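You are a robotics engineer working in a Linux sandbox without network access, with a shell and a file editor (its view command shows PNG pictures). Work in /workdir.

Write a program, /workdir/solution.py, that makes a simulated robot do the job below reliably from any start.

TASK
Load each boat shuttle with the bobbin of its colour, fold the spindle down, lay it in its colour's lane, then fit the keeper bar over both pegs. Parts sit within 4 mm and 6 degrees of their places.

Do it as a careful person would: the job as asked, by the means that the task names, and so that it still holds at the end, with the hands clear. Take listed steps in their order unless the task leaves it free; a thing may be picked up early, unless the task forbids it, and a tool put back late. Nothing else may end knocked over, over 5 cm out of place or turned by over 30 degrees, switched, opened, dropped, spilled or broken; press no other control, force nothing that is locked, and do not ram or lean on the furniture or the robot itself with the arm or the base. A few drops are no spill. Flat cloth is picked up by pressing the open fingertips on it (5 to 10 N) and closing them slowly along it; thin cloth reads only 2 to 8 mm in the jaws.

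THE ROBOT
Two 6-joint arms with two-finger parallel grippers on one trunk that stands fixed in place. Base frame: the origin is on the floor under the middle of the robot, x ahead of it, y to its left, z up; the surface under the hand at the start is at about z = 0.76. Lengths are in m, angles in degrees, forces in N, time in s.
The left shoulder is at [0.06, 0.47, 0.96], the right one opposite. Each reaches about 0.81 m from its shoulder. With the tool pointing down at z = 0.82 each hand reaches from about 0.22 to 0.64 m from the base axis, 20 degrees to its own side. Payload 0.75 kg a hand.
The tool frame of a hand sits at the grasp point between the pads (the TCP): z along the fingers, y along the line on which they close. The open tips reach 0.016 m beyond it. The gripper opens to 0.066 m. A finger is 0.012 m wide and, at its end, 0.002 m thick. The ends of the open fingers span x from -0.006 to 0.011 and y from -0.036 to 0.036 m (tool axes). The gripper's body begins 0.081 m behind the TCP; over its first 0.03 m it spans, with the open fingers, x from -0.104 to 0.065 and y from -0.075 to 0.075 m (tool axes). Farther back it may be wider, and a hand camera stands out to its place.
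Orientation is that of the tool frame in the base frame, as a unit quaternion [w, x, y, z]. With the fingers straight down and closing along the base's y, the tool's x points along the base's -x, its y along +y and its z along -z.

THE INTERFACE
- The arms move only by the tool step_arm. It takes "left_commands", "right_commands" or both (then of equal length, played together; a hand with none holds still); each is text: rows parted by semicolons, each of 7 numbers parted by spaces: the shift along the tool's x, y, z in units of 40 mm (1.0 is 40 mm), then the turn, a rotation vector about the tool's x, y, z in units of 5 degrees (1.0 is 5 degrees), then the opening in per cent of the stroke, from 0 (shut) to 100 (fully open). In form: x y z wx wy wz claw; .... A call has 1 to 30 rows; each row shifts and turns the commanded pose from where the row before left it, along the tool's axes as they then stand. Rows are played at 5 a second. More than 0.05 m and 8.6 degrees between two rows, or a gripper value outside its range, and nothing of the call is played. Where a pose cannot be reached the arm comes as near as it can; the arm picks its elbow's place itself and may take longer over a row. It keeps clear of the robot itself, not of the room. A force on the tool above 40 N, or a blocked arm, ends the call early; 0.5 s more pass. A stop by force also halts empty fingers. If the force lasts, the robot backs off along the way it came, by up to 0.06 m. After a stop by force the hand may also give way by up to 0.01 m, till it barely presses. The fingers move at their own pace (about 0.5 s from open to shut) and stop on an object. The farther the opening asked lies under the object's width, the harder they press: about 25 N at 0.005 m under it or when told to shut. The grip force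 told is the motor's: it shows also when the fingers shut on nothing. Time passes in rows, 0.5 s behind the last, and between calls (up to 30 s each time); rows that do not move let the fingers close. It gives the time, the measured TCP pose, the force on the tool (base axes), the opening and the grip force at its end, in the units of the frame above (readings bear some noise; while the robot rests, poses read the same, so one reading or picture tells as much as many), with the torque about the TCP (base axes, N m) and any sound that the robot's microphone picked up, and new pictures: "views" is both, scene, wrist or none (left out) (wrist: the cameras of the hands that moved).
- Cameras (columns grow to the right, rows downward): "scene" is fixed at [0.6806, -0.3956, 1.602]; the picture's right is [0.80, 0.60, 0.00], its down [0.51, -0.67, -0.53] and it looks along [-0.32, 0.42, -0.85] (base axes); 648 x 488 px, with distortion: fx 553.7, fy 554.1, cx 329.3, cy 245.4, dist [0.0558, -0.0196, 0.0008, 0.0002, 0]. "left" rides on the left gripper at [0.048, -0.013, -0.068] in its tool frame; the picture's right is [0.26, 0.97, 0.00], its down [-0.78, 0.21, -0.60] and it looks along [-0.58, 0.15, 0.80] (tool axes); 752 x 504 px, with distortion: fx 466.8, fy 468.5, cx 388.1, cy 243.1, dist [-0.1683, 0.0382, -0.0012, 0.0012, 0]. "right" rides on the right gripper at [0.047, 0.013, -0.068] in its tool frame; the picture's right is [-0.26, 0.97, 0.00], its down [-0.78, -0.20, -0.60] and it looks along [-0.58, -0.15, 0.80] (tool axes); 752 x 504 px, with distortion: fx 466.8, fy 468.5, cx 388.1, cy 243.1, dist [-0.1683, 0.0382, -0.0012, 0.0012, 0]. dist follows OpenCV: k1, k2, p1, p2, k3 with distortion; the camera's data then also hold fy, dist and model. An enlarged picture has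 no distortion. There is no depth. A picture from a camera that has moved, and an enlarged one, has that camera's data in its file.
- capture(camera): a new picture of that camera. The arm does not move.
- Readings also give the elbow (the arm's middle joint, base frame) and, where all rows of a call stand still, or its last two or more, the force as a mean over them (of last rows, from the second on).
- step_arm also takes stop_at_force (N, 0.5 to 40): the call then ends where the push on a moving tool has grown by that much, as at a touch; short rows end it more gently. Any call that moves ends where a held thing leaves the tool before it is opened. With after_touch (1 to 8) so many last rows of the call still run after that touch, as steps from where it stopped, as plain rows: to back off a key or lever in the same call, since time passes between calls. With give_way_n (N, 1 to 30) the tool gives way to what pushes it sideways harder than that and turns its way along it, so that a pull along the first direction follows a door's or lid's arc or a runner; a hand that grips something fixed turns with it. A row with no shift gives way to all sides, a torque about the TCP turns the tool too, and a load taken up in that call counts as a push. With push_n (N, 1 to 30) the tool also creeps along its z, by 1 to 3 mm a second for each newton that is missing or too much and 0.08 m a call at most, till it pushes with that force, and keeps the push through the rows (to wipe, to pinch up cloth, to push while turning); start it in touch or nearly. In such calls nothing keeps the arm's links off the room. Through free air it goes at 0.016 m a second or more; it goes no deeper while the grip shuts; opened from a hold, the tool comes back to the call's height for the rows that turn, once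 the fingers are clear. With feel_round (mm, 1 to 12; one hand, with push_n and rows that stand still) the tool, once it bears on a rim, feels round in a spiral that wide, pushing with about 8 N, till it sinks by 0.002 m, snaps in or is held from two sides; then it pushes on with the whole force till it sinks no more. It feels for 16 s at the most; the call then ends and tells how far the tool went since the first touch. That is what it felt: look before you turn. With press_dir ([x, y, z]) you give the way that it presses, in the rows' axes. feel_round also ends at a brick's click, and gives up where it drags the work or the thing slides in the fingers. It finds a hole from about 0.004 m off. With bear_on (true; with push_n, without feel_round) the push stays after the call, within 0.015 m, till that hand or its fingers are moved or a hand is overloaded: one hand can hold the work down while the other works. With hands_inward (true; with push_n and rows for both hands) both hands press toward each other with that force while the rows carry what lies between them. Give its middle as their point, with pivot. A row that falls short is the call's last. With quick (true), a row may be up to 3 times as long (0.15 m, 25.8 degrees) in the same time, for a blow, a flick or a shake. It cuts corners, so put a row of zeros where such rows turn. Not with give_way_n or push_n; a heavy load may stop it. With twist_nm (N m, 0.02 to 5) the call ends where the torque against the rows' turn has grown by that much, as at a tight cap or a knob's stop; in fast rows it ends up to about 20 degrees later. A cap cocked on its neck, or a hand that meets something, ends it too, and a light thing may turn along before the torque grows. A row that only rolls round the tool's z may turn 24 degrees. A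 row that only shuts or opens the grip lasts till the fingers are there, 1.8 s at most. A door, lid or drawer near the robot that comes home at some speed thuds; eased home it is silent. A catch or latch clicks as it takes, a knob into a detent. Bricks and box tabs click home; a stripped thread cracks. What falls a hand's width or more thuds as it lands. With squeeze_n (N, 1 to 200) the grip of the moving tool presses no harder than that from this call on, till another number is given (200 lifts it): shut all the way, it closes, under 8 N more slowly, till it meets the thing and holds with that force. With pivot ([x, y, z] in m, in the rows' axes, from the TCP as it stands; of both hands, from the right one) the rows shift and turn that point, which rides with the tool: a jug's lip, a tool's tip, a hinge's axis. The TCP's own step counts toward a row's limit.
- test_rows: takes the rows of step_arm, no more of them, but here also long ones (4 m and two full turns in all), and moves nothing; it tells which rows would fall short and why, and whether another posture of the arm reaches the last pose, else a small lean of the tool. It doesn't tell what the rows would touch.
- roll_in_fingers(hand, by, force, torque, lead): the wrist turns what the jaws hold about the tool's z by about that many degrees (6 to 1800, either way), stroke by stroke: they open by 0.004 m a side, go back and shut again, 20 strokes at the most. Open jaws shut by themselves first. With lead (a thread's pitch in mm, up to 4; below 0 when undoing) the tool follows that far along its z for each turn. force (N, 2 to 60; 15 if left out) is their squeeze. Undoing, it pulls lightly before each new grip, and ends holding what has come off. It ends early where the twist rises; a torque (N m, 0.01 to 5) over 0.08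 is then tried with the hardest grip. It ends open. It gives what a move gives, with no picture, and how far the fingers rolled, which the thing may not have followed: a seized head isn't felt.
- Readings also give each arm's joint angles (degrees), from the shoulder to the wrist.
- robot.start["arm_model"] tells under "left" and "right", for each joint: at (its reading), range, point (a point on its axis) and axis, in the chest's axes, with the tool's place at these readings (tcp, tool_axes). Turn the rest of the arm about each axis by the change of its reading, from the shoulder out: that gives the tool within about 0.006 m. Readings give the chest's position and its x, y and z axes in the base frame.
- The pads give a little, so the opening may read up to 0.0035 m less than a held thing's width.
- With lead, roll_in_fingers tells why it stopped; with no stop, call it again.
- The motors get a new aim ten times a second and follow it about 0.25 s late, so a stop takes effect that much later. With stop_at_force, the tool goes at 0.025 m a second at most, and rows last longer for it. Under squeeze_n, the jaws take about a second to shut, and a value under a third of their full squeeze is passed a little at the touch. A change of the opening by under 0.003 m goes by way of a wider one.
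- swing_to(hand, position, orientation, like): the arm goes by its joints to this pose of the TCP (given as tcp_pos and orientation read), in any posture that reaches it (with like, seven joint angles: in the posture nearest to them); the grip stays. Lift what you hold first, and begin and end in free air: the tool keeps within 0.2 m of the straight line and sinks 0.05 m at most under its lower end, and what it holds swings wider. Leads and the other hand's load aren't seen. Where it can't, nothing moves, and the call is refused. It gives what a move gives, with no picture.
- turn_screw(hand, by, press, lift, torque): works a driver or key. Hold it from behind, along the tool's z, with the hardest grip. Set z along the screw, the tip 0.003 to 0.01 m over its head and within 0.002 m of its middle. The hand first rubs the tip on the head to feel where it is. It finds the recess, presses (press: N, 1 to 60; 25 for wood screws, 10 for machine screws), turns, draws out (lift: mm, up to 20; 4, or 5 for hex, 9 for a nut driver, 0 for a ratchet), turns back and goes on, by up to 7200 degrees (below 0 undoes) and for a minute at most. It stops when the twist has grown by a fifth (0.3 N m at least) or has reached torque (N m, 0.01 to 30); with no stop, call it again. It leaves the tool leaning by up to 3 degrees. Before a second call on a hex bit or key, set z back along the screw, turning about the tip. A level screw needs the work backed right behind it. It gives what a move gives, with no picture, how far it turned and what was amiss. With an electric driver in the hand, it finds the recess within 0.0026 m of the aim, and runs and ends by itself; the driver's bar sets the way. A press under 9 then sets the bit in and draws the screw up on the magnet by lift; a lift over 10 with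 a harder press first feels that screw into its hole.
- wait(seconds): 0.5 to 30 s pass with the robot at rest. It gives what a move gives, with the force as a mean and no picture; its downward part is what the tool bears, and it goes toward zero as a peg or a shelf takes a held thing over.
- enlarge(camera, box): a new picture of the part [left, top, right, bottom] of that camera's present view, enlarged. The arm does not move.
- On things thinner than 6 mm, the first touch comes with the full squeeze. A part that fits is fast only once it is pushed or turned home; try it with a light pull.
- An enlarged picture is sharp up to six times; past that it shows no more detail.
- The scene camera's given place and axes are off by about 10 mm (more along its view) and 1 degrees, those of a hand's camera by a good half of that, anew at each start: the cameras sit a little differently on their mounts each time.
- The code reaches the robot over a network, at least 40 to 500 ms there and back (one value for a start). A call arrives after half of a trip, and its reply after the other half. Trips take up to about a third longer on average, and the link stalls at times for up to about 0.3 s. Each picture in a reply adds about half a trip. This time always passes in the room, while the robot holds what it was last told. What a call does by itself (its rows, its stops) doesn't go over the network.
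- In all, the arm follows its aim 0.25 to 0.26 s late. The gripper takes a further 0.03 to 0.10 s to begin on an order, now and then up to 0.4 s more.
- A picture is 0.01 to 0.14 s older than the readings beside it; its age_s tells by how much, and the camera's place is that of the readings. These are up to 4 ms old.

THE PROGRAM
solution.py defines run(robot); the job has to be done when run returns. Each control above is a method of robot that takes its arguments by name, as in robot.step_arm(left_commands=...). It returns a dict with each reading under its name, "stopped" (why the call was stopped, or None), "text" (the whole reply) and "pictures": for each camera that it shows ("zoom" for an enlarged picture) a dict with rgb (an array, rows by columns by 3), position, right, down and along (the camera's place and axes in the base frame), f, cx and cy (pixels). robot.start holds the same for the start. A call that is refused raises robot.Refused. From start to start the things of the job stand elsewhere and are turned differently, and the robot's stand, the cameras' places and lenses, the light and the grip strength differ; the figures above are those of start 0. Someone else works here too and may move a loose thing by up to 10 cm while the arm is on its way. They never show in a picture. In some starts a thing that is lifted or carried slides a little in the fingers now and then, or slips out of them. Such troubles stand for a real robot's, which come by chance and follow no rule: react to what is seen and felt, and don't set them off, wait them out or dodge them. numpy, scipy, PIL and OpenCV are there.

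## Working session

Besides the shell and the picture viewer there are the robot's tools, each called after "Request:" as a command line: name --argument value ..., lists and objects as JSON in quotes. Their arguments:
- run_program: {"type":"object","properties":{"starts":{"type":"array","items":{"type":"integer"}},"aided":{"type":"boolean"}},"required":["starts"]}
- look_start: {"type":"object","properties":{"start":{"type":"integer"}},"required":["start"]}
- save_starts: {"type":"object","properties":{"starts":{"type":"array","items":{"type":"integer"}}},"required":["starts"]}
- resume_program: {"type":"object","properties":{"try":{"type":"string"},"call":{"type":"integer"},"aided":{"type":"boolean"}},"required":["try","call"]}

Start 0 reads:
clock: 0.0
left_tcp_pos: [0.3345, 0.1136, 1.0095]
left_orientation: [-0.007, 0.003, 1.0, 0.008]
left_contact_force: [-0.7, 0.1, 0.9]
left_ft_torque: [-0.01, -0.02, 0.02]
left_grip_width: 0.0659
left_finger_force: 0.0
left_joint angles: [52.4, 19.1, 0.0, 73.7, 0.1, 88.4, 52.0]
left_elbow: [0.1555, 0.3487, 1.2258]
right_tcp_pos: [0.322, -0.146, 1.0363]
right_orientation: [-0.006, -0.003, 1.0, -0.006]
right_contact_force: [-0.2, 0.3, -0.5]
right_ft_torque: [-0.03, 0.01, 0.01]
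right_grip_width: 0.0659
right_finger_force: 0.0
right_joint angles: [51.0, 12.0, 0.0, 79.1, 0.1, 90.1, 50.6]
right_elbow: [0.1369, -0.3754, 1.2417]
chest position: [0.0001, 0.0, 0.96]
chest axes: [[1.0, -0.0002, 0.0], [0.0002, 1.0, 0.0], [0.0, 0.0, 1.0]]
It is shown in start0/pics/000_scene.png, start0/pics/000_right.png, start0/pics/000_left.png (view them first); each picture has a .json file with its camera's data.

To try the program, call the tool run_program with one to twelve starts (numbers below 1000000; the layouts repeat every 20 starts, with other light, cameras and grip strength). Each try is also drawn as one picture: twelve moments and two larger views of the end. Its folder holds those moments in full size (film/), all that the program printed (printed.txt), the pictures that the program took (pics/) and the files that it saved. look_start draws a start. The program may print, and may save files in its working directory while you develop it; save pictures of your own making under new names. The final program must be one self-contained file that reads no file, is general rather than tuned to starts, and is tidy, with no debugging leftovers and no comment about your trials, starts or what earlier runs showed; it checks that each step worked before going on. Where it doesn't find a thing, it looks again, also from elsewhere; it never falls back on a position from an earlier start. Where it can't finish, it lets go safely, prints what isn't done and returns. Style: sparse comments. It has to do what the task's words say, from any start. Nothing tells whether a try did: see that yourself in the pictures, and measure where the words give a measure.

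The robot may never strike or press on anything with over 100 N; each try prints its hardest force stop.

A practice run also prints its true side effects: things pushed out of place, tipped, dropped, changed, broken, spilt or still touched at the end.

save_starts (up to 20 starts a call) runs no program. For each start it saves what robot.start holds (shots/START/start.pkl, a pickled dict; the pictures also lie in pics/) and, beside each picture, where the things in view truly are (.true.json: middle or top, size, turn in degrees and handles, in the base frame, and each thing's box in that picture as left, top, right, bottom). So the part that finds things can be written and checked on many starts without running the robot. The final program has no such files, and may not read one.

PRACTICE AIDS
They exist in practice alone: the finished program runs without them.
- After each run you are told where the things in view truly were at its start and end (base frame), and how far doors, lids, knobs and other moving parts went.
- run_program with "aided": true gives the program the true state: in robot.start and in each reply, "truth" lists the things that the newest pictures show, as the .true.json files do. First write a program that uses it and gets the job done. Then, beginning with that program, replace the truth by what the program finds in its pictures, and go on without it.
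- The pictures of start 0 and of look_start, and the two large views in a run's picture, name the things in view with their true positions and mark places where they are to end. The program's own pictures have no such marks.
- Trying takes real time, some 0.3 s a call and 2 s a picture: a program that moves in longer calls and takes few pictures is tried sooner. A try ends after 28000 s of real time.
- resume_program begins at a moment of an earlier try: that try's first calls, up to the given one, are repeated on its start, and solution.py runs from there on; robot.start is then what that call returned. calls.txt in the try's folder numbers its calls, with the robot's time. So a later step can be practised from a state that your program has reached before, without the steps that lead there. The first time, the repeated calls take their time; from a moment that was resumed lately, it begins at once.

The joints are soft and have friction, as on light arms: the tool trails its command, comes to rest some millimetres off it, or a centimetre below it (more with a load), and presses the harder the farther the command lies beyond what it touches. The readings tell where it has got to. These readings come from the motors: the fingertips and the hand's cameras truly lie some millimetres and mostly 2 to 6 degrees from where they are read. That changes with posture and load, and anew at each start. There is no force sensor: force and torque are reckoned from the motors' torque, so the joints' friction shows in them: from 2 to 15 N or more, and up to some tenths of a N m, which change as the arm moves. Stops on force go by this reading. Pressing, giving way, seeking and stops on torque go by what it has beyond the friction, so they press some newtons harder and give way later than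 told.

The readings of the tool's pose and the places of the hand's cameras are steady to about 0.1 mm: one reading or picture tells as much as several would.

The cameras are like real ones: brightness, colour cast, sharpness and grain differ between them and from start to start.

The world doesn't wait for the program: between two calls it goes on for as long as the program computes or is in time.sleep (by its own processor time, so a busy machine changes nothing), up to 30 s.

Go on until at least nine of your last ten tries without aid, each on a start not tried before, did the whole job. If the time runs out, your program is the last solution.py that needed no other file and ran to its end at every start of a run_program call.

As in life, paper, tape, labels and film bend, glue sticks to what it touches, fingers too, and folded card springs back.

```bash
cd /workdir; ls -laR . | head -50; cat start0/pics/*.json; nproc; free -g; python3 -V
```

```text
.:
total 16
drwxr-xr-x  4 agent agent 4096 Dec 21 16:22 .
drwxr-xr-x 22 root  root  4096 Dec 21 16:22 ..
drwxr-xr-x  2 agent agent 4096 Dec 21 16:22 pics
drwxr-xr-x  3 agent agent 4096 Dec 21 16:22 start0

./pics:
total 8
drwxr-xr-x 2 agent agent 4096 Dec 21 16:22 .
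drwxr-xr-x 4 agent agent 4096 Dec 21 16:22 ..

./start0:
total 12
drwxr-xr-x 3 agent agent 4096 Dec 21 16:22 .
drwxr-xr-x 4 agent agent 4096 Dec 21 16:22 ..
drwxr-xr-x 2 agent agent 4096 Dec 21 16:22 pics

./start0/pics:
total 1496
drwxr-xr-x 2 agent agent   4096 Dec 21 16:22 .
drwxr-xr-x 3 agent agent   4096 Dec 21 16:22 ..
-rw-r--r-- 1 agent agent    276 Jan  1  1970 000_left.json
-rw-r--r-- 1 agent agent 487867 Jan  1  1970 000_left.png
-rw-r--r-- 1 agent agent    280 Jan  1  1970 000_right.json
-rw-r--r-- 1 agent agent 525837 Jan  1  1970 000_right.png
-rw-r--r-- 1 agent agent    275 Jan  1  1970 000_scene.json
-rw-r--r-- 1 agent agent 491507 Jan  1  1970 000_scene.png
{"position": [0.2881, 0.1005, 1.0788], "right": [-0.2495, 0.9682, 0.0196], "down": [0.7855, 0.1906, 0.5888], "along": [0.5663, 0.1623, -0.808], "f": 466.8, "cx": 388.1, "cy": 243.1, "fy": 468.5, "dist": [-0.1683, 0.0382, -0.0012, 0.0012, 0], "model": "radial", "age_s": 0.114}{"position": [0.2756, -0.1321, 1.1042], "right": [0.2512, 0.9678, -0.0161], "down": [0.7847, -0.1938, 0.5888], "along": [0.5667, -0.1605, -0.8081], "f": 466.8, "cx": 388.1, "cy": 243.1, "fy": 468.5, "dist": [-0.1683, 0.0382, -0.0012, 0.0012, 0], "model": "radial", "age_s": 0.105}{"position": [0.6806, -0.3956, 1.602], "right": [0.7967, 0.6044, 0.0], "down": [0.5114, -0.6741, -0.5331], "along": [-0.3222, 0.4247, -0.8461], "f": 553.7, "cx": 329.3, "cy": 245.4, "fy": 554.1, "dist": [0.0558, -0.0196, 0.0008, 0.0002, 0], "model": "radial", "age_s": 0.103}2
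               total        used        free      shared  buff/cache   available
Mem:               3           0           3           0           0           3
Swap:              0           0           0
Python 3.13.15
```

View /workdir/start0/pics/000_scene.png

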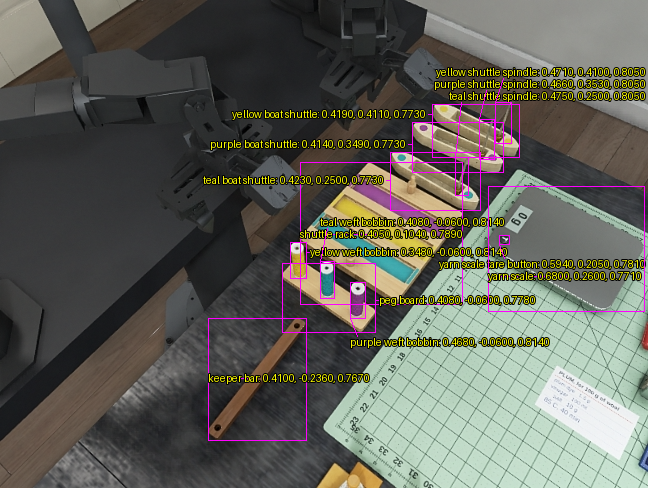

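View /workdir/start0/pics/000_right.png

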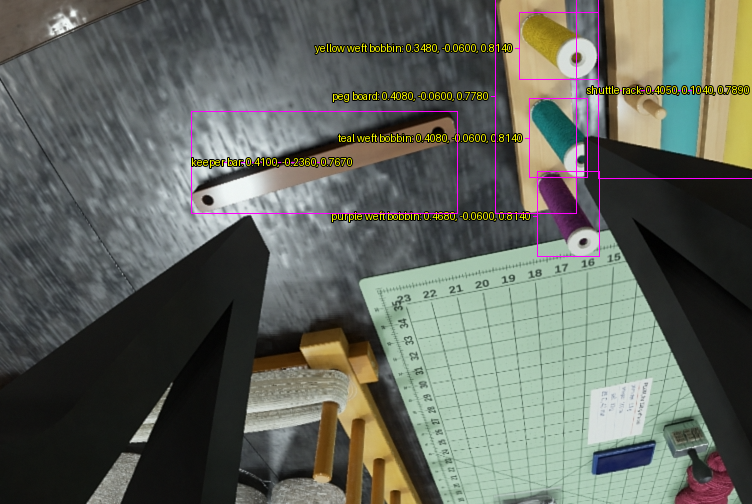

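View /workdir/start0/pics/000_left.png

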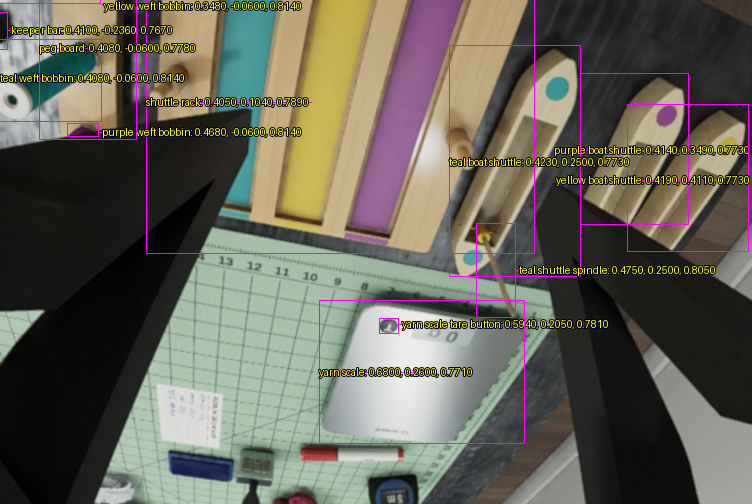

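Request:
save_starts --starts '[0,1,2,3,4,5,6,7,8,9,10,11,12,13,14,15,16,17,18,19]'

```text
shots/0: start.pkl, pics/000_scene.true.json, pics/000_right.true.json, pics/000_left.true.json
shots/1: start.pkl, pics/000_scene.true.json, pics/000_right.true.json, pics/000_left.true.json
shots/2: start.pkl, pics/000_scene.true.json, pics/000_right.true.json, pics/000_left.true.json
shots/3: start.pkl, pics/000_scene.true.json, pics/000_right.true.json, pics/000_left.true.json
shots/4: start.pkl, pics/000_scene.true.json, pics/000_right.true.json, pics/000_left.true.json
shots/5: start.pkl, pics/000_scene.true.json, pics/000_right.true.json, pics/000_left.true.json
shots/6: start.pkl, pics/000_scene.true.json, pics/000_right.true.json, pics/000_left.true.json
shots/7: start.pkl, pics/000_scene.true.json, pics/000_right.true.json, pics/000_left.true.json
shots/8: start.pkl, pics/000_scene.true.json, pics/000_right.true.json, pics/000_left.true.json
shots/9: start.pkl, pics/000_scene.true.json, pics/000_right.true.json, pics/000_left.true.json
shots/10: start.pkl, pics/000_scene.true.json, pics/000_right.true.json, pics/000_left.true.json
shots/11: start.pkl, pics/000_scene.true.json, pics/000_right.true.json, pics/000_left.true.json
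shots/12: start.pkl, pics/000_scene.true.json, pics/000_right.true.json, pics/000_left.true.json
shots/13: start.pkl, pics/000_scene.true.json, pics/000_right.true.json, pics/000_left.true.json
shots/14: start.pkl, pics/000_scene.true.json, pics/000_right.true.json, pics/000_left.true.json
shots/15: start.pkl, pics/000_scene.true.json, pics/000_right.true.json, pics/000_left.true.json
shots/16: start.pkl, pics/000_scene.true.json, pics/000_right.true.json, pics/000_left.true.json
shots/17: start.pkl, pics/000_scene.true.json, pics/000_right.true.json, pics/000_left.true.json
shots/18: start.pkl, pics/000_scene.true.json, pics/000_right.true.json, pics/000_left.true.json
shots/19: start.pkl, pics/000_scene.true.json, pics/000_right.true.json, pics/000_left.true.json
```

```bash
cd /workdir; ls -R shots/0; cat shots/0/pics/000_scene.true.json; echo; python3 -c "
import pickle,pprint
d=pickle.load(open('shots/0/start.pkl','rb'))
for k,v in d.items():
    if k=='pictures':
        for c,p in v.items():
            print(c,{a:(b if a!='rgb' else b.shape) for a,b in p.items()})
    else:
        print(k,':'); pprint.pprint(v,width=200)
"; pip list 2>/dev/null
```

```text
shots/0:
pics
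start.pkl

shots/0/pics:
000_left.json
000_left.png
000_left.true.json
000_right.json
000_right.png
000_right.true.json
000_scene.json
000_scene.png
000_scene.true.json
{"time_s": 0.0, "things": [{"name": "shuttle rack", "centre": [0.405, 0.104, 0.789], "size": [0.22, 0.208, 0.059], "yaw": -89.0, "tilt": 0, "foot_top_z": [0.76, 0.819], "box": [300, 162, 462, 304]}, {"name": "purple boat shuttle", "centre": [0.414, 0.349, 0.773], "size": [0.19, 0.036, 0.026], "yaw": -175.0, "tilt": 0, "foot_top_z": [0.76, 0.786], "box": [412, 122, 503, 172]}, {"name": "purple weft bobbin", "centre": [0.468, -0.06, 0.814], "size": [0.021, 0.021, 0.084], "yaw": -90.0, "tilt": 0, "foot_top_z": [0.772, 0.856], "box": [350, 282, 365, 318]}, {"name": "yellow boat shuttle", "centre": [0.419, 0.411, 0.773], "size": [0.19, 0.036, 0.026], "yaw": 179.0, "tilt": 0, "foot_top_z": [0.76, 0.786], "box": [432, 104, 519, 157]}, {"name": "yellow weft bobbin", "centre": [0.348, -0.06, 0.814], "size": [0.021, 0.021, 0.084], "yaw": -90.0, "tilt": 0, "foot_top_z": [0.772, 0.856], "box": [290, 242, 306, 278]}, {"name": "teal boat shuttle", "centre": [0.423, 0.25, 0.773], "size": [0.19, 0.036, 0.026], "yaw": 179.0, "tilt": 0, "foot_top_z": [0.76, 0.786], "box": [390, 152, 480, 210]}, {"name": "teal weft bobbin", "centre": [0.408, -0.06, 0.814], "size": [0.021, 0.021, 0.084], "yaw": -90.0, "tilt": 0, "foot_top_z": [0.772, 0.856], "box": [320, 261, 334, 298]}, {"name": "keeper bar", "centre": [0.41, -0.236, 0.767], "size": [0.22, 0.02, 0.014], "yaw": -87.0, "tilt": 0, "foot_top_z": [0.76, 0.774], "box": [208, 318, 306, 440]}, {"name": "teal shuttle spindle", "centre": [0.475, 0.25, 0.805], "moves": "turns", "axis": [0.02, 1.0, 0.0], "pivot": [0.475, 0.25, 0.776], "now": 90.0, "shut_open": [0.0, 90.0], "box": [455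, 157, 468, 195]}, {"name": "peg board", "centre": [0.408, -0.06, 0.778], "size": [0.044, 0.17, 0.037], "yaw": -90.0, "tilt": 0, "foot_top_z": [0.76, 0.797], "box": [282, 263, 375, 332]}, {"name": "purple shuttle spindle", "centre": [0.466, 0.353, 0.805], "moves": "turns", "axis": [-0.08, 1.0, 0.0], "pivot": [0.466, 0.353, 0.776], "now": 90.0, "shut_open": [0.0, 90.0], "box": [479, 119, 494, 159]}, {"name": "yarn scale tare button", "centre": [0.594, 0.205, 0.781], "handles": [[0.594, 0.205, 0.783]], "moves": "slides", "axis": [0.0, 0.0, -1.0], "now": -0.0, "shut_open": [0.0, 0.002], "box": [499, 235, 509, 244]}, {"name": "yellow shuttle spindle", "centre": [0.471, 0.41, 0.805], "moves": "turns", "axis": [0.01, 1.0, 0.0], "pivot": [0.471, 0.41, 0.776], "now": 90.0, "shut_open": [0.0, 90.0], "box": [495, 102, 511, 143]}, {"name": "yarn scale", "centre": [0.68, 0.26, 0.771], "size": [0.17, 0.22, 0.018], "yaw": -90.0, "tilt": 0, "foot_top_z": [0.762, 0.78], "box": [488, 186, 644, 311]}]}
stopped :
None
text :
('clock: 0.0\n'
 'left_tcp_pos: [0.3345, 0.1136, 1.0095]\n'
 'left_orientation: [-0.007, 0.003, 1.0, 0.008]\n'
 'left_contact_force: [-0.7, 0.1, 0.9]\n'
 'left_ft_torque: [-0.01, -0.02, 0.02]\n'
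 'left_grip_width: 0.0659\n'
 'left_finger_force: 0.0\n'
 'left_joint angles: [52.4, 19.1, 0.0, 73.7, 0.1, 88.4, 52.0]\n'
 'left_elbow: [0.1555, 0.3487, 1.2258]\n'
 'right_tcp_pos: [0.322, -0.146, 1.0363]\n'
 'right_orientation: [-0.006, -0.003, 1.0, -0.006]\n'
 'right_contact_force: [-0.2, 0.3, -0.5]\n'
 'right_ft_torque: [-0.03, 0.01, 0.01]\n'
 'right_grip_width: 0.0659\n'
 'right_finger_force: 0.0\n'
 'right_joint angles: [51.0, 12.0, 0.0, 79.1, 0.1, 90.1, 50.6]\n'
 'right_elbow: [0.1369, -0.3754, 1.2417]\n'
 'chest position: [0.0001, 0.0, 0.96]\n'
 'chest axes: [[1.0, -0.0002, 0.0], [0.0002, 1.0, 0.0], [0.0, 0.0, 1.0]]')
clock :
0.0
left_tcp_pos :
[0.3345, 0.1136, 1.0095]
left_orientation :
[-0.007, 0.003, 1.0, 0.008]
left_contact_force :
[-0.7, 0.1, 0.9]
left_ft_torque :
[-0.01, -0.02, 0.02]
left_grip_width :
0.0659
left_finger_force :
0.0
left_joint angles :
[52.4, 19.1, 0.0, 73.7, 0.1, 88.4, 52.0]
left_elbow :
[0.1555, 0.3487, 1.2258]
right_tcp_pos :
[0.322, -0.146, 1.0363]
right_orientation :
[-0.006, -0.003, 1.0, -0.006]
right_contact_force :
[-0.2, 0.3, -0.5]
right_ft_torque :
[-0.03, 0.01, 0.01]
right_grip_width :
0.0659
right_finger_force :
0.0
right_joint angles :
[51.0, 12.0, 0.0, 79.1, 0.1, 90.1, 50.6]
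right_elbow :
[0.1369, -0.3754, 1.2417]
chest position :
[0.0001, 0.0, 0.96]
chest axes :
[[1.0, -0.0002, 0.0], [0.0002, 1.0, 0.0], [0.0, 0.0, 1.0]]
scene {'position': array([ 0.6806, -0.3956,  1.602 ]), 'right': array([0.7967, 0.6044, 0.    ]), 'down': array([ 0.5114, -0.6741, -0.5331]), 'along': array([-0.3222,  0.4247, -0.8461]), 'f': 553.7, 'cx': 329.3, 'cy': 245.4, 'fy': 554.1, 'dist': array([ 0.0558, -0.0196,  0.0008,  0.0002,  0.    ]), 'model': 'radial', 'age_s': 0.103, 'rgb': (488, 648, 3)}
right {'position': array([ 0.2756, -0.1321,  1.1042]), 'right': array([ 0.2512,  0.9678, -0.0161]), 'down': array([ 0.7847, -0.1938,  0.5888]), 'along': array([ 0.5667, -0.1605, -0.8081]), 'f': 466.8, 'cx': 388.1, 'cy': 243.1, 'fy': 468.5, 'dist': array([-0.1683,  0.0382, -0.0012,  0.0012,  0.    ]), 'model': 'radial', 'age_s': 0.105, 'rgb': (504, 752, 3)}
left {'position': array([0.2881, 0.1005, 1.0788]), 'right': array([-0.2495,  0.9682,  0.0196]), 'down': array([0.7855, 0.1906, 0.5888]), 'along': array([ 0.5663,  0.1623, -0.808 ]), 'f': 466.8, 'cx': 388.1, 'cy': 243.1, 'fy': 468.5, 'dist': array([-0.1683,  0.0382, -0.0012,  0.0012,  0.    ]), 'model': 'radial', 'age_s': 0.114, 'rgb': (504, 752, 3)}
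arm_model :
{'left': {'at': [52.37, 19.11, 0.0, 73.71, 0.08, 88.43, 52.03],
          'axis': [[0.0, 0.0, -1.0], [0.792, 0.6105, 0.0], [0.0, 0.0, 0.0], [0.792, 0.6105, 0.0], [-0.6098, 0.791, 0.0493], [0.7919, 0.6106, -0.0014], [0.0144, -0.0165, 0.9998]],
          'point': [[0.06, 0.47, -0.0481], [0.06, 0.47, 0.0], [0.06, 0.47, 0.0], [0.1543, 0.3476, 0.264], [0.2763, 0.1894, 0.2541], [0.3373, 0.1103, 0.2492], [0.3358, 0.1121, 0.1444]],
          'range': [[-175.0, 175.0], [-104.0, 70.0], [0.0, 0.0], [2.0, 178.0], [-175.0, 175.0], [-105.0, 126.0], [-175.0, 175.0]],
          'slides': [False, False, False, False, False, False, False],
          'tcp': [0.3345, 0.1136, 0.0495],
          'tool_axes': [[-0.9999, 0.005, 0.0137], [0.0052, 0.9999, 0.0164], [-0.0137, 0.0165, -0.9998]]},
 'right': {'at': [50.99, 11.95, 0.0, 79.05, 0.14, 90.07, 50.59],
           'axis': [[0.0, 0.0, 1.0], [-0.777, 0.6294, 0.0], [0.0, 0.0, 0.0], [-0.777, 0.6294, 0.0], [0.6293, 0.7769, -0.0175], [-0.777, 0.6295, 0.0024], [-0.0137, -0.0131, -0.9998]],
           'point': [[0.06, -0.47, -0.048], [0.06, -0.47, 0.0], [0.06, -0.47, 0.0], [0.1358, -0.3764, 0.2812], [0.2617, -0.2211, 0.2777], [0.3246, -0.1434, 0.2759], [0.3232, -0.1447, 0.1712]],
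           'range': [[-175.0, 175.0], [-104.0, 70.0], [0.0, 0.0], [2.0, 178.0], [-175.0, 175.0], [-105.0, 126.0], [-175.0, 175.0]],
           'slides': [False, False, False, False, False, False, False],
           'tcp': [0.3219, -0.146, 0.0762],
           'tool_axes': [[-0.9999, -0.0062, 0.013], [-0.0063, 0.9999, -0.0131], [-0.0129, -0.0131, -0.9998]]}}
```

```bash
cd /workdir; python3 -c "
import json,pickle
for s in range(20):
    t=json.load(open(f'shots/{s}/pics/000_scene.true.json'))
    d=pickle.load(open(f'shots/{s}/start.pkl','rb'))
    print('---',s,d['left_tcp_pos'],d['right_tcp_pos'],d['pictures']['scene']['position'],d['chest position'])
    for th in sorted(t['things'],key=lambda x:x['name'].split()[::-1]):
        print('   ',th['name'],th['centre'],th.get('size'),th.get('yaw'),th.get('pivot',''),th.get('now',''))
" | head -200; python3 -c "
import numpy,scipy,cv2,PIL;print(numpy.__version__,scipy.__version__,cv2.__version__,PIL.__version__)"; python3 -c "import matplotlib; print('mpl')"; python3 -c "import mujoco"; python3 -c "import torch"; python3 -c "import sklearn"; which gcc g++
```

```text
--- 0 [0.3345, 0.1136, 1.0095] [0.322, -0.146, 1.0363] [ 0.6806 -0.3956  1.602 ] [0.0001, 0.0, 0.96]
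    keeper bar [0.41, -0.236, 0.767] [0.22, 0.02, 0.014] -87.0  
    peg board [0.408, -0.06, 0.778] [0.044, 0.17, 0.037] -90.0  
    purple weft bobbin [0.468, -0.06, 0.814] [0.021, 0.021, 0.084] -90.0  
    teal weft bobbin [0.408, -0.06, 0.814] [0.021, 0.021, 0.084] -90.0  
    yellow weft bobbin [0.348, -0.06, 0.814] [0.021, 0.021, 0.084] -90.0  
    yarn scale tare button [0.594, 0.205, 0.781] None None  -0.0
    shuttle rack [0.405, 0.104, 0.789] [0.22, 0.208, 0.059] -89.0  
    yarn scale [0.68, 0.26, 0.771] [0.17, 0.22, 0.018] -90.0  
    purple boat shuttle [0.414, 0.349, 0.773] [0.19, 0.036, 0.026] -175.0  
    teal boat shuttle [0.423, 0.25, 0.773] [0.19, 0.036, 0.026] 179.0  
    yellow boat shuttle [0.419, 0.411, 0.773] [0.19, 0.036, 0.026] 179.0  
    purple shuttle spindle [0.466, 0.353, 0.805] None None [0.466, 0.353, 0.776] 90.0
    teal shuttle spindle [0.475, 0.25, 0.805] None None [0.475, 0.25, 0.776] 90.0
    yellow shuttle spindle [0.471, 0.41, 0.805] None None [0.471, 0.41, 0.776] 90.0
--- 1 [0.2682, 0.1089, 1.0667] [0.2611, -0.1249, 1.0912] [ 0.691  -0.5568  1.3656] [0.0001, -0.0, 0.96]
    keeper bar [0.389, -0.205, 0.767] [0.22, 0.02, 0.014] 20.0  
    peg board [0.416, -0.099, 0.778] [0.044, 0.17, 0.037] -98.0  
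    purple weft bobbin [0.476, -0.106, 0.814] [0.021, 0.021, 0.084] -98.0  
    teal weft bobbin [0.416, -0.099, 0.814] [0.021, 0.021, 0.084] -98.0  
    yellow weft bobbin [0.357, -0.091, 0.814] [0.021, 0.021, 0.084] -98.0  
    yarn scale tare button [0.594, 0.205, 0.781] None None  -0.0
    shuttle rack [0.434, 0.131, 0.791] [0.22, 0.208, 0.059] 175.0  
    purple boat shuttle [0.375, 0.341, 0.773] [0.19, 0.036, 0.026] -176.0  
    teal boat shuttle [0.408, 0.28, 0.773] [0.19, 0.036, 0.026] 180.0  
    yellow boat shuttle [0.385, 0.409, 0.773] [0.19, 0.036, 0.026] -176.0  
    purple shuttle spindle [0.426, 0.345, 0.805] None None [0.426, 0.345, 0.776] 90.0
    teal shuttle spindle [0.46, 0.28, 0.805] None None [0.46, 0.28, 0.776] 90.0
    yellow shuttle spindle [0.437, 0.412, 0.805] None None [0.437, 0.412, 0.776] 90.0
--- 2 [0.3207, 0.1499, 1.0464] [0.274, -0.0925, 1.0663] [ 1.0464 -0.1673  1.4614] [0.0001, -0.0, 0.96]
    keeper bar [0.46, -0.235, 0.767] [0.22, 0.02, 0.014] -50.0  
    peg board [0.435, -0.066, 0.778] [0.044, 0.17, 0.037] -101.0  
    purple weft bobbin [0.494, -0.078, 0.814] [0.021, 0.021, 0.084] -101.0  
    teal weft bobbin [0.435, -0.066, 0.814] [0.021, 0.021, 0.084] -101.0  
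    yellow weft bobbin [0.376, -0.055, 0.814] [0.021, 0.021, 0.084] -101.0  
    yarn scale tare button [0.644, 0.205, 0.781] None None  -0.0
    shuttle rack [0.448, 0.117, 0.789] [0.22, 0.208, 0.059] -87.0  
    purple boat shuttle [0.453, 0.339, 0.773] [0.19, 0.036, 0.026] 179.0  
    teal boat shuttle [0.429, 0.277, 0.773] [0.19, 0.036, 0.026] -180.0  
    yellow boat shuttle [0.482, 0.427, 0.773] [0.19, 0.036, 0.026] -179.0  
    purple shuttle spindle [0.505, 0.338, 0.805] None None [0.505, 0.338, 0.776] 90.0
    teal shuttle spindle [0.481, 0.277, 0.805] None None [0.481, 0.277, 0.776] 90.0
    yellow shuttle spindle [0.534, 0.427, 0.805] None None [0.534, 0.427, 0.776] 90.0
--- 3 [0.3298, 0.1276, 1.0325] [0.3838, -0.1628, 0.9747] [0.4814 0.8003 1.4507] [0.0, -0.0001, 0.9599]
    keeper bar [0.441, -0.238, 0.767] [0.22, 0.02, 0.014] 129.0  
    peg board [0.385, -0.076, 0.778] [0.044, 0.17, 0.037] -85.0  
    purple weft bobbin [0.444, -0.071, 0.814] [0.021, 0.021, 0.084] -85.0  
    teal weft bobbin [0.385, -0.076, 0.814] [0.021, 0.021, 0.084] -85.0  
    yellow weft bobbin [0.325, -0.081, 0.814] [0.021, 0.021, 0.084] -85.0  
    yarn scale tare button [0.594, 0.205, 0.781] None None  -0.0
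    shuttle rack [0.402, 0.108, 0.789] [0.22, 0.208, 0.059] 92.0  
    purple boat shuttle [0.382, 0.342, 0.773] [0.19, 0.036, 0.026] 180.0  
    teal boat shuttle [0.396, 0.268, 0.773] [0.19, 0.036, 0.026] 173.0  
    yellow boat shuttle [0.382, 0.43, 0.773] [0.19, 0.036, 0.026] -178.0  
    purple shuttle spindle [0.434, 0.342, 0.805] None None [0.434, 0.342, 0.776] 90.0
    teal shuttle spindle [0.448, 0.261, 0.805] None None [0.448, 0.261, 0.776] 90.0
    yellow shuttle spindle [0.434, 0.432, 0.805] None None [0.434, 0.432, 0.776] 90.0
--- 4 [0.3272, 0.1341, 1.0392] [0.3146, -0.1618, 1.0606] [ 0.895  -0.2995  1.9492] [0.0, -0.0001, 0.96]
    keeper bar [0.409, -0.21, 0.767] [0.22, 0.02, 0.014] -157.0  
    peg board [0.372, -0.072, 0.778] [0.044, 0.17, 0.037] -92.0  
    purple weft bobbin [0.432, -0.073, 0.814] [0.021, 0.021, 0.084] -92.0  
    teal weft bobbin [0.372, -0.072, 0.814] [0.021, 0.021, 0.084] -92.0  
    yellow weft bobbin [0.312, -0.07, 0.814] [0.021, 0.021, 0.084] -92.0  
    yarn scale tare button [0.594, 0.205, 0.781] None None  -0.0
    shuttle rack [0.384, 0.099, 0.789] [0.22, 0.208, 0.059] -88.0  
    purple boat shuttle [0.414, 0.345, 0.773] [0.19, 0.036, 0.026] -178.0  
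    teal boat shuttle [0.398, 0.277, 0.773] [0.19, 0.036, 0.026] 178.0  
    yellow boat shuttle [0.404, 0.428, 0.773] [0.19, 0.036, 0.026] 176.0  
    purple shuttle spindle [0.466, 0.347, 0.805] None None [0.466, 0.347, 0.776] 90.0
    teal shuttle spindle [0.45, 0.275, 0.805] None None [0.45, 0.275, 0.776] 90.0
    yellow shuttle spindle [0.456, 0.424, 0.805] None None [0.456, 0.424, 0.776] 90.0
--- 5 [0.3162, 0.159, 1.0302] [0.3721, -0.1887, 1.0222] [ 0.8493 -0.1667  1.5533] [-0.0001, 0.0001, 0.9599]
    keeper bar [0.352, -0.212, 0.767] [0.22, 0.02, 0.014] 143.0  
    peg board [0.364, -0.063, 0.778] [0.044, 0.17, 0.037] -74.0  
    purple weft bobbin [0.422, -0.047, 0.814] [0.021, 0.021, 0.084] -74.0  
    teal weft bobbin [0.364, -0.063, 0.814] [0.021, 0.021, 0.084] -74.0  
    yellow weft bobbin [0.306, -0.079, 0.814] [0.021, 0.021, 0.084] -74.0  
    yarn scale tare button [0.544, 0.205, 0.781] None None  -0.0
    shuttle rack [0.358, 0.115, 0.789] [0.22, 0.208, 0.059] -90.0  
    yarn scale [0.63, 0.26, 0.771] [0.17, 0.22, 0.018] -90.0  
    purple boat shuttle [0.343, 0.351, 0.773] [0.19, 0.036, 0.026] 177.0  
    teal boat shuttle [0.35, 0.273, 0.773] [0.19, 0.036, 0.026] -173.0  
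    yellow boat shuttle [0.386, 0.427, 0.773] [0.19, 0.036, 0.026] 3.0  
    purple shuttle spindle [0.395, 0.348, 0.805] None None [0.395, 0.348, 0.776] 90.0
    teal shuttle spindle [0.402, 0.28, 0.805] None None [0.402, 0.28, 0.776] 90.0
    yellow shuttle spindle [0.335, 0.424, 0.805] None None [0.335, 0.424, 0.776] 90.0
--- 6 [0.3422, 0.0876, 1.0111] [0.3604, -0.2105, 1.0093] [0.8442 0.3772 1.5336] [0.0, -0.0, 0.96]
    keeper bar [0.376, -0.277, 0.767] [0.22, 0.02, 0.014] -38.0  
    peg board [0.372, -0.095, 0.778] [0.044, 0.17, 0.037] -87.0  
    purple weft bobbin [0.432, -0.092, 0.814] [0.021, 0.021, 0.084] -87.0  
    teal weft bobbin [0.372, -0.095, 0.814] [0.021, 0.021, 0.084] -87.0  
    yellow weft bobbin [0.312, -0.098, 0.814] [0.021, 0.021, 0.084] -87.0  
    yarn scale tare button [0.544, 0.155, 0.781] None None  -0.0
    shuttle rack [0.362, 0.083, 0.789] [0.22, 0.208, 0.059] 178.0  
    yarn scale [0.63, 0.21, 0.771] [0.17, 0.22, 0.018] -90.0  
    purple boat shuttle [0.324, 0.301, 0.773] [0.19, 0.036, 0.026] 175.0  
    teal boat shuttle [0.358, 0.23, 0.773] [0.19, 0.036, 0.026] 180.0  
    yellow boat shuttle [0.354, 0.38, 0.773] [0.19, 0.036, 0.026] 177.0  
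    purple shuttle spindle [0.376, 0.296, 0.805] None None [0.376, 0.296, 0.776] 90.0
    teal shuttle spindle [0.41, 0.23, 0.805] None None [0.41, 0.23, 0.776] 90.0
    yellow shuttle spindle [0.406, 0.378, 0.805] None None [0.406, 0.378, 0.776] 90.0
--- 7 [0.3125, 0.1671, 1.0842] [0.3389, -0.0968, 1.005] [0.9354 0.2966 1.5663] [0.0001, -0.0001, 0.96]
    keeper bar [0.457, -0.216, 0.768] [0.22, 0.02, 0.014] -152.0  
    peg board [0.384, -0.061, 0.778] [0.044, 0.17, 0.037] -89.0  
    purple weft bobbin [0.444, -0.06, 0.814] [0.021, 0.021, 0.084] -89.0  
    teal weft bobbin [0.384, -0.061, 0.814] [0.021, 0.021, 0.084] -89.0  
    yellow weft bobbin [0.324, -0.062, 0.814] [0.021, 0.021, 0.084] -89.0  
    yarn scale tare button [0.591, 0.213, 0.781] None None  -0.0
    shuttle rack [0.403, 0.133, 0.789] [0.22, 0.208, 0.059] -91.0  
    purple boat shuttle [0.408, 0.346, 0.773] [0.19, 0.036, 0.026] 180.0  
    teal boat shuttle [0.397, 0.287, 0.773] [0.19, 0.036, 0.026] 176.0  
    yellow boat shuttle [0.365, 0.418, 0.773] [0.19, 0.036, 0.026] 8.0  
    purple shuttle spindle [0.46, 0.346, 0.805] None None [0.46, 0.346, 0.776] 90.0
    teal shuttle spindle [0.449, 0.283, 0.805] None None [0.449, 0.283, 0.776] 90.0
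    yellow shuttle spindle [0.313, 0.411, 0.805] None None [0.313, 0.411, 0.776] 90.0
--- 8 [0.337, 0.1077, 1.0307] [0.2656, -0.1136, 1.0613] [ 0.7071 -0.2679  1.6276] [0.0001, -0.0001, 0.9602]
    keeper bar [0.384, -0.209, 0.767] [0.22, 0.02, 0.014] -27.0  
    peg board [0.398, -0.074, 0.778] [0.044, 0.17, 0.037] -95.0  
    purple weft bobbin [0.458, -0.079, 0.814] [0.021, 0.021, 0.084] -95.0  
    teal weft bobbin [0.398, -0.074, 0.814] [0.021, 0.021, 0.084] -95.0  
    yellow weft bobbin [0.338, -0.068, 0.814] [0.021, 0.021, 0.084] -95.0  
    yarn scale tare button [0.594, 0.205, 0.781] None None  -0.0
    shuttle rack [0.408, 0.101, 0.789] [0.22, 0.208, 0.059] -93.0  
    purple boat shuttle [0.406, 0.369, 0.773] [0.19, 0.036, 0.026] 174.0  
    teal boat shuttle [0.417, 0.279, 0.773] [0.19, 0.036, 0.026] -169.0  
    yellow boat shuttle [0.407, 0.434, 0.773] [0.19, 0.036, 0.026] 179.0  
    purple shuttle spindle [0.458, 0.363, 0.805] None None [0.458, 0.363, 0.776] 90.0
    teal shuttle spindle [0.468, 0.289, 0.805] None None [0.468, 0.289, 0.776] 90.0
    yellow shuttle spindle [0.459, 0.433, 0.805] None None [0.459, 0.433, 0.776] 90.0
--- 9 [0.33, 0.1265, 0.9918] [0.3292, -0.1268, 1.0084] [0.8175 0.6043 1.4248] [-0.0002, 0.0002, 0.96]
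    keeper bar [0.385, -0.23, 0.767] [0.22, 0.02, 0.014] -23.0  
    peg board [0.424, -0.066, 0.778] [0.044, 0.17, 0.037] -75.0  
    purple weft bobbin [0.482, -0.051, 0.814] [0.021, 0.021, 0.084] -75.0  
    teal weft bobbin [0.424, -0.066, 0.814] [0.021, 0.021, 0.084] -75.0  
    yellow weft bobbin [0.366, -0.082, 0.814] [0.021, 0.021, 0.084] -75.0  
    yarn scale tare button [0.594, 0.205, 0.781] None None  -0.0
    shuttle rack [0.411, 0.104, 0.789] [0.22, 0.208, 0.059] -90.0  
    yarn scale [0.68, 0.26, 0.771] [0.17, 0.22, 0.018] -90.0  
    purple boat shuttle [0.404, 0.346, 0.773] [0.19, 0.036, 0.026] -175.0  
    teal boat shuttle [0.396, 0.271, 0.773] [0.19, 0.036, 0.026] -170.0  
    yellow boat shuttle [0.406, 0.421, 0.773] [0.19, 0.036, 0.026] 178.0  
    purple shuttle spindle [0.455, 0.35, 0.805] None None [0.455, 0.35, 0.776] 90.0
    teal shuttle spindle [0.447, 0.28, 0.805] None None [0.447, 0.28, 0.776] 90.0
    yellow shuttle spindle [0.458, 0.419, 0.805] None None [0.458, 0.419, 0.776] 90.0
--- 10 [0.3675, 0.1993, 1.0296] [0.3396, -0.0937, 0.9965] [0.8858 0.649  1.4311] [-0.0002, 0.0001, 0.96]
    keeper bar [0.448, -0.16, 0.767] [0.22, 0.02, 0.014] 28.0  
    peg board [0.424, 0.0, 0.778] [0.044, 0.17, 0.037] -95.0  
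    purple weft bobbin [0.484, -0.005, 0.814] [0.021, 0.021, 0.084] -95.0  
    teal weft bobbin [0.424, 0.0, 0.814] [0.021, 0.021, 0.084] -95.0  
    yellow weft bobbin [0.364, 0.005, 0.814] [0.021, 0.021, 0.084] -95.0  
    yarn scale tare button [0.644, 0.255, 0.781] None None  -0.0
    shuttle rack [0.453, 0.175, 0.789] [0.22, 0.208, 0.059] -87.0  
    purple boat shuttle [0.47, 0.398, 0.773] [0.19, 0.036, 0.026] -175.0  
    teal boat shuttle [0.458, 0.33, 0.773] [0.19, 0.036, 0.026] 180.0  
    yellow boat shuttle [0.483, 0.479, 0.773] [0.19, 0.036, 0.026] 6.0  
    purple shuttle spindle [0.522, 0.402, 0.805] None None [0.522, 0.402, 0.776] 90.0
    teal shuttle spindle [0.51, 0.33, 0.805] None None [0.51, 0.33, 0.776] 90.0
    yellow shuttle spindle [0.431, 0.474, 0.805] None None [0.431, 0.474, 0.776] 90.0
--- 11 [0.361, 0.2102, 1.042] [0.3379, -0.1005, 0.9696] [ 0.3985 -0.4184  1.5538] [0.0001, -0.0, 0.96]
    keeper bar [0.31, -0.092, 0.767] [0.22, 0.02, 0.014] -95.0  
    peg board [0.431, -0.013, 0.778] [0.044, 0.17, 0.037] -87.0  
    purple weft bobbin [0.49, -0.01, 0.814] [0.021, 0.021, 0.084] -87.0  
    teal weft bobbin [0.431, -0.013, 0.814] [0.021, 0.021, 0.084] -87.0  
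    yellow weft bobbin [0.371, -0.017, 0.814] [0.021, 0.021, 0.084] -87.0  
    yarn scale tare button [0.594, 0.255, 0.781] None None  -0.0
    shuttle rack [0.393, 0.165, 0.789] [0.22, 0.208, 0.059] -89.0  
    yarn scale [0.68, 0.31, 0.771] [0.17, 0.22, 0.018] -90.0  
    purple boat shuttle [0.388, 0.401, 0.773] [0.19, 0.036, 0.026] 176.0  
    teal boat shuttle [0.421, 0.323, 0.773] [0.19, 0.036, 0.026] 178.0  
    yellow boat shuttle [0.456, 0.477, 0.773] [0.19, 0.036, 0.026] 177.0  
    purple shuttle spindle [0.44, 0.397, 0.805] None None [0.44, 0.397, 0.776] 90.0
    teal shuttle spindle [0.473, 0.321, 0.805] None None [0.473, 0.321, 0.776] 90.0
    yellow shuttle spindle [0.508, 0.474, 0.805] None None [0.508, 0.474, 0.776] 90.0
--- 12 [0.4181, 0.2526, 0.9944] [0.3277, -0.1314, 1.0415] [ 0.7776 -0.3484  1.5406] [0.0002, -0.0001, 0.9599]
    keeper bar [0.388, -0.221, 0.767] [0.22, 0.02, 0.014] 118.0  
    peg board [0.324, -0.058, 0.778] [0.044, 0.17, 0.037] -82.0  
    purple weft bobbin [0.384, -0.05, 0.814] [0.021, 0.021, 0.084] -82.0  
    teal weft bobbin [0.324, -0.058, 0.814] [0.021, 0.021, 0.084] -82.0  
    yellow weft bobbin [0.265, -0.066, 0.814] [0.021, 0.021, 0.084] -82.0  
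    yarn scale tare button [0.544, 0.205, 0.781] None None  -0.0
    marker pen [0.8, 0.23, 0.771] [0.135, 0.02, 0.018] -80.0  
    shuttle rack [0.353, 0.126, 0.789] [0.22, 0.208, 0.059] -89.0  
    yarn scale [0.63, 0.26, 0.771] [0.17, 0.22, 0.018] -90.0  
    purple boat shuttle [0.35, 0.344, 0.773] [0.19, 0.036, 0.026] 176.0  
    teal boat shuttle [0.351, 0.276, 0.773] [0.19, 0.036, 0.026] 178.0  
    yellow boat shuttle [0.353, 0.419, 0.773] [0.19, 0.036, 0.026] -178.0  
    purple shuttle spindle [0.402, 0.34, 0.805] None None [0.402, 0.34, 0.776] 90.0
    teal shuttle spindle [0.403, 0.274, 0.805] None None [0.403, 0.274, 0.776] 90.0
    yellow shuttle spindle [0.405, 0.421, 0.805] None None [0.405, 0.421, 0.776] 90.0
--- 13 [0.356, 0.2198, 1.0592] [0.3374, -0.1024, 0.9695] [ 0.6586 -0.4215  1.5679] [0.0, 0.0001, 0.96]
    keeper bar [0.342, -0.217, 0.767] [0.22, 0.02, 0.014] 89.0  
    peg board [0.409, -0.051, 0.778] [0.044, 0.17, 0.037] -80.0  
    purple weft bobbin [0.468, -0.041, 0.814] [0.021, 0.021, 0.084] -80.0  
    teal weft bobbin [0.409, -0.051, 0.814] [0.021, 0.021, 0.084] -80.0  
    yellow weft bobbin [0.349, -0.061, 0.814] [0.021, 0.021, 0.084] -80.0  
    yarn scale tare button [0.594, 0.205, 0.781] None None  -0.0
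    shuttle rack [0.395, 0.126, 0.789] [0.22, 0.208, 0.059] -97.0  
    yarn scale [0.68, 0.26, 0.771] [0.17, 0.22, 0.018] -90.0  
    purple boat shuttle [0.373, 0.35, 0.773] [0.19, 0.036, 0.026] -171.0  
    teal boat shuttle [0.408, 0.28, 0.773] [0.19, 0.036, 0.026] 180.0  
2.3.5 1.16.1 4.12.0 12.3.0Exception ignored on flushing sys.stdout:
BrokenPipeError: [Errno 32] Broken pipe
Traceback (most recent call last):
  File "<string>", line 1, in <module>
    import matplotlib; print('mpl')
    ^^^^^^^^^^^^^^^^^
ModuleNotFoundError: No module named 'matplotlib'
Traceback (most recent call last):
  File "<string>", line 1, in <module>
    import torch
ModuleNotFoundError: No module named 'torch'
Traceback (most recent call last):
  File "<string>", line 1, in <module>
    import sklearn
ModuleNotFoundError: No module named 'sklearn'
which: no gcc in (/usr/local/sbin:/usr/local/bin:/usr/sbin:/usr/bin:/sbin:/bin)
which: no g++ in (/usr/local/sbin:/usr/local/bin:/usr/sbin:/usr/bin:/sbin:/bin)
```

```bash
cd /workdir; mkdir -p v; python3 -c "
import pickle,cv2,numpy as np
for k in range(5):
    ims=[]
    for s in range(4*k,4*k+4):
        d=pickle.load(open(f'shots/{s}/start.pkl','rb'))
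        im=d['pictures']['scene']['rgb'][:,:,::-1].copy()
        cv2.putText(im,str(s),(10,30),0,1,(0,255,255),2)
        ims.append(im)
    cv2.imwrite(f'v/sc{k}.png',np.vstack([np.hstack(ims[:2]),np.hstack(ims[2:])]))
"
```

```text
(no output)
```

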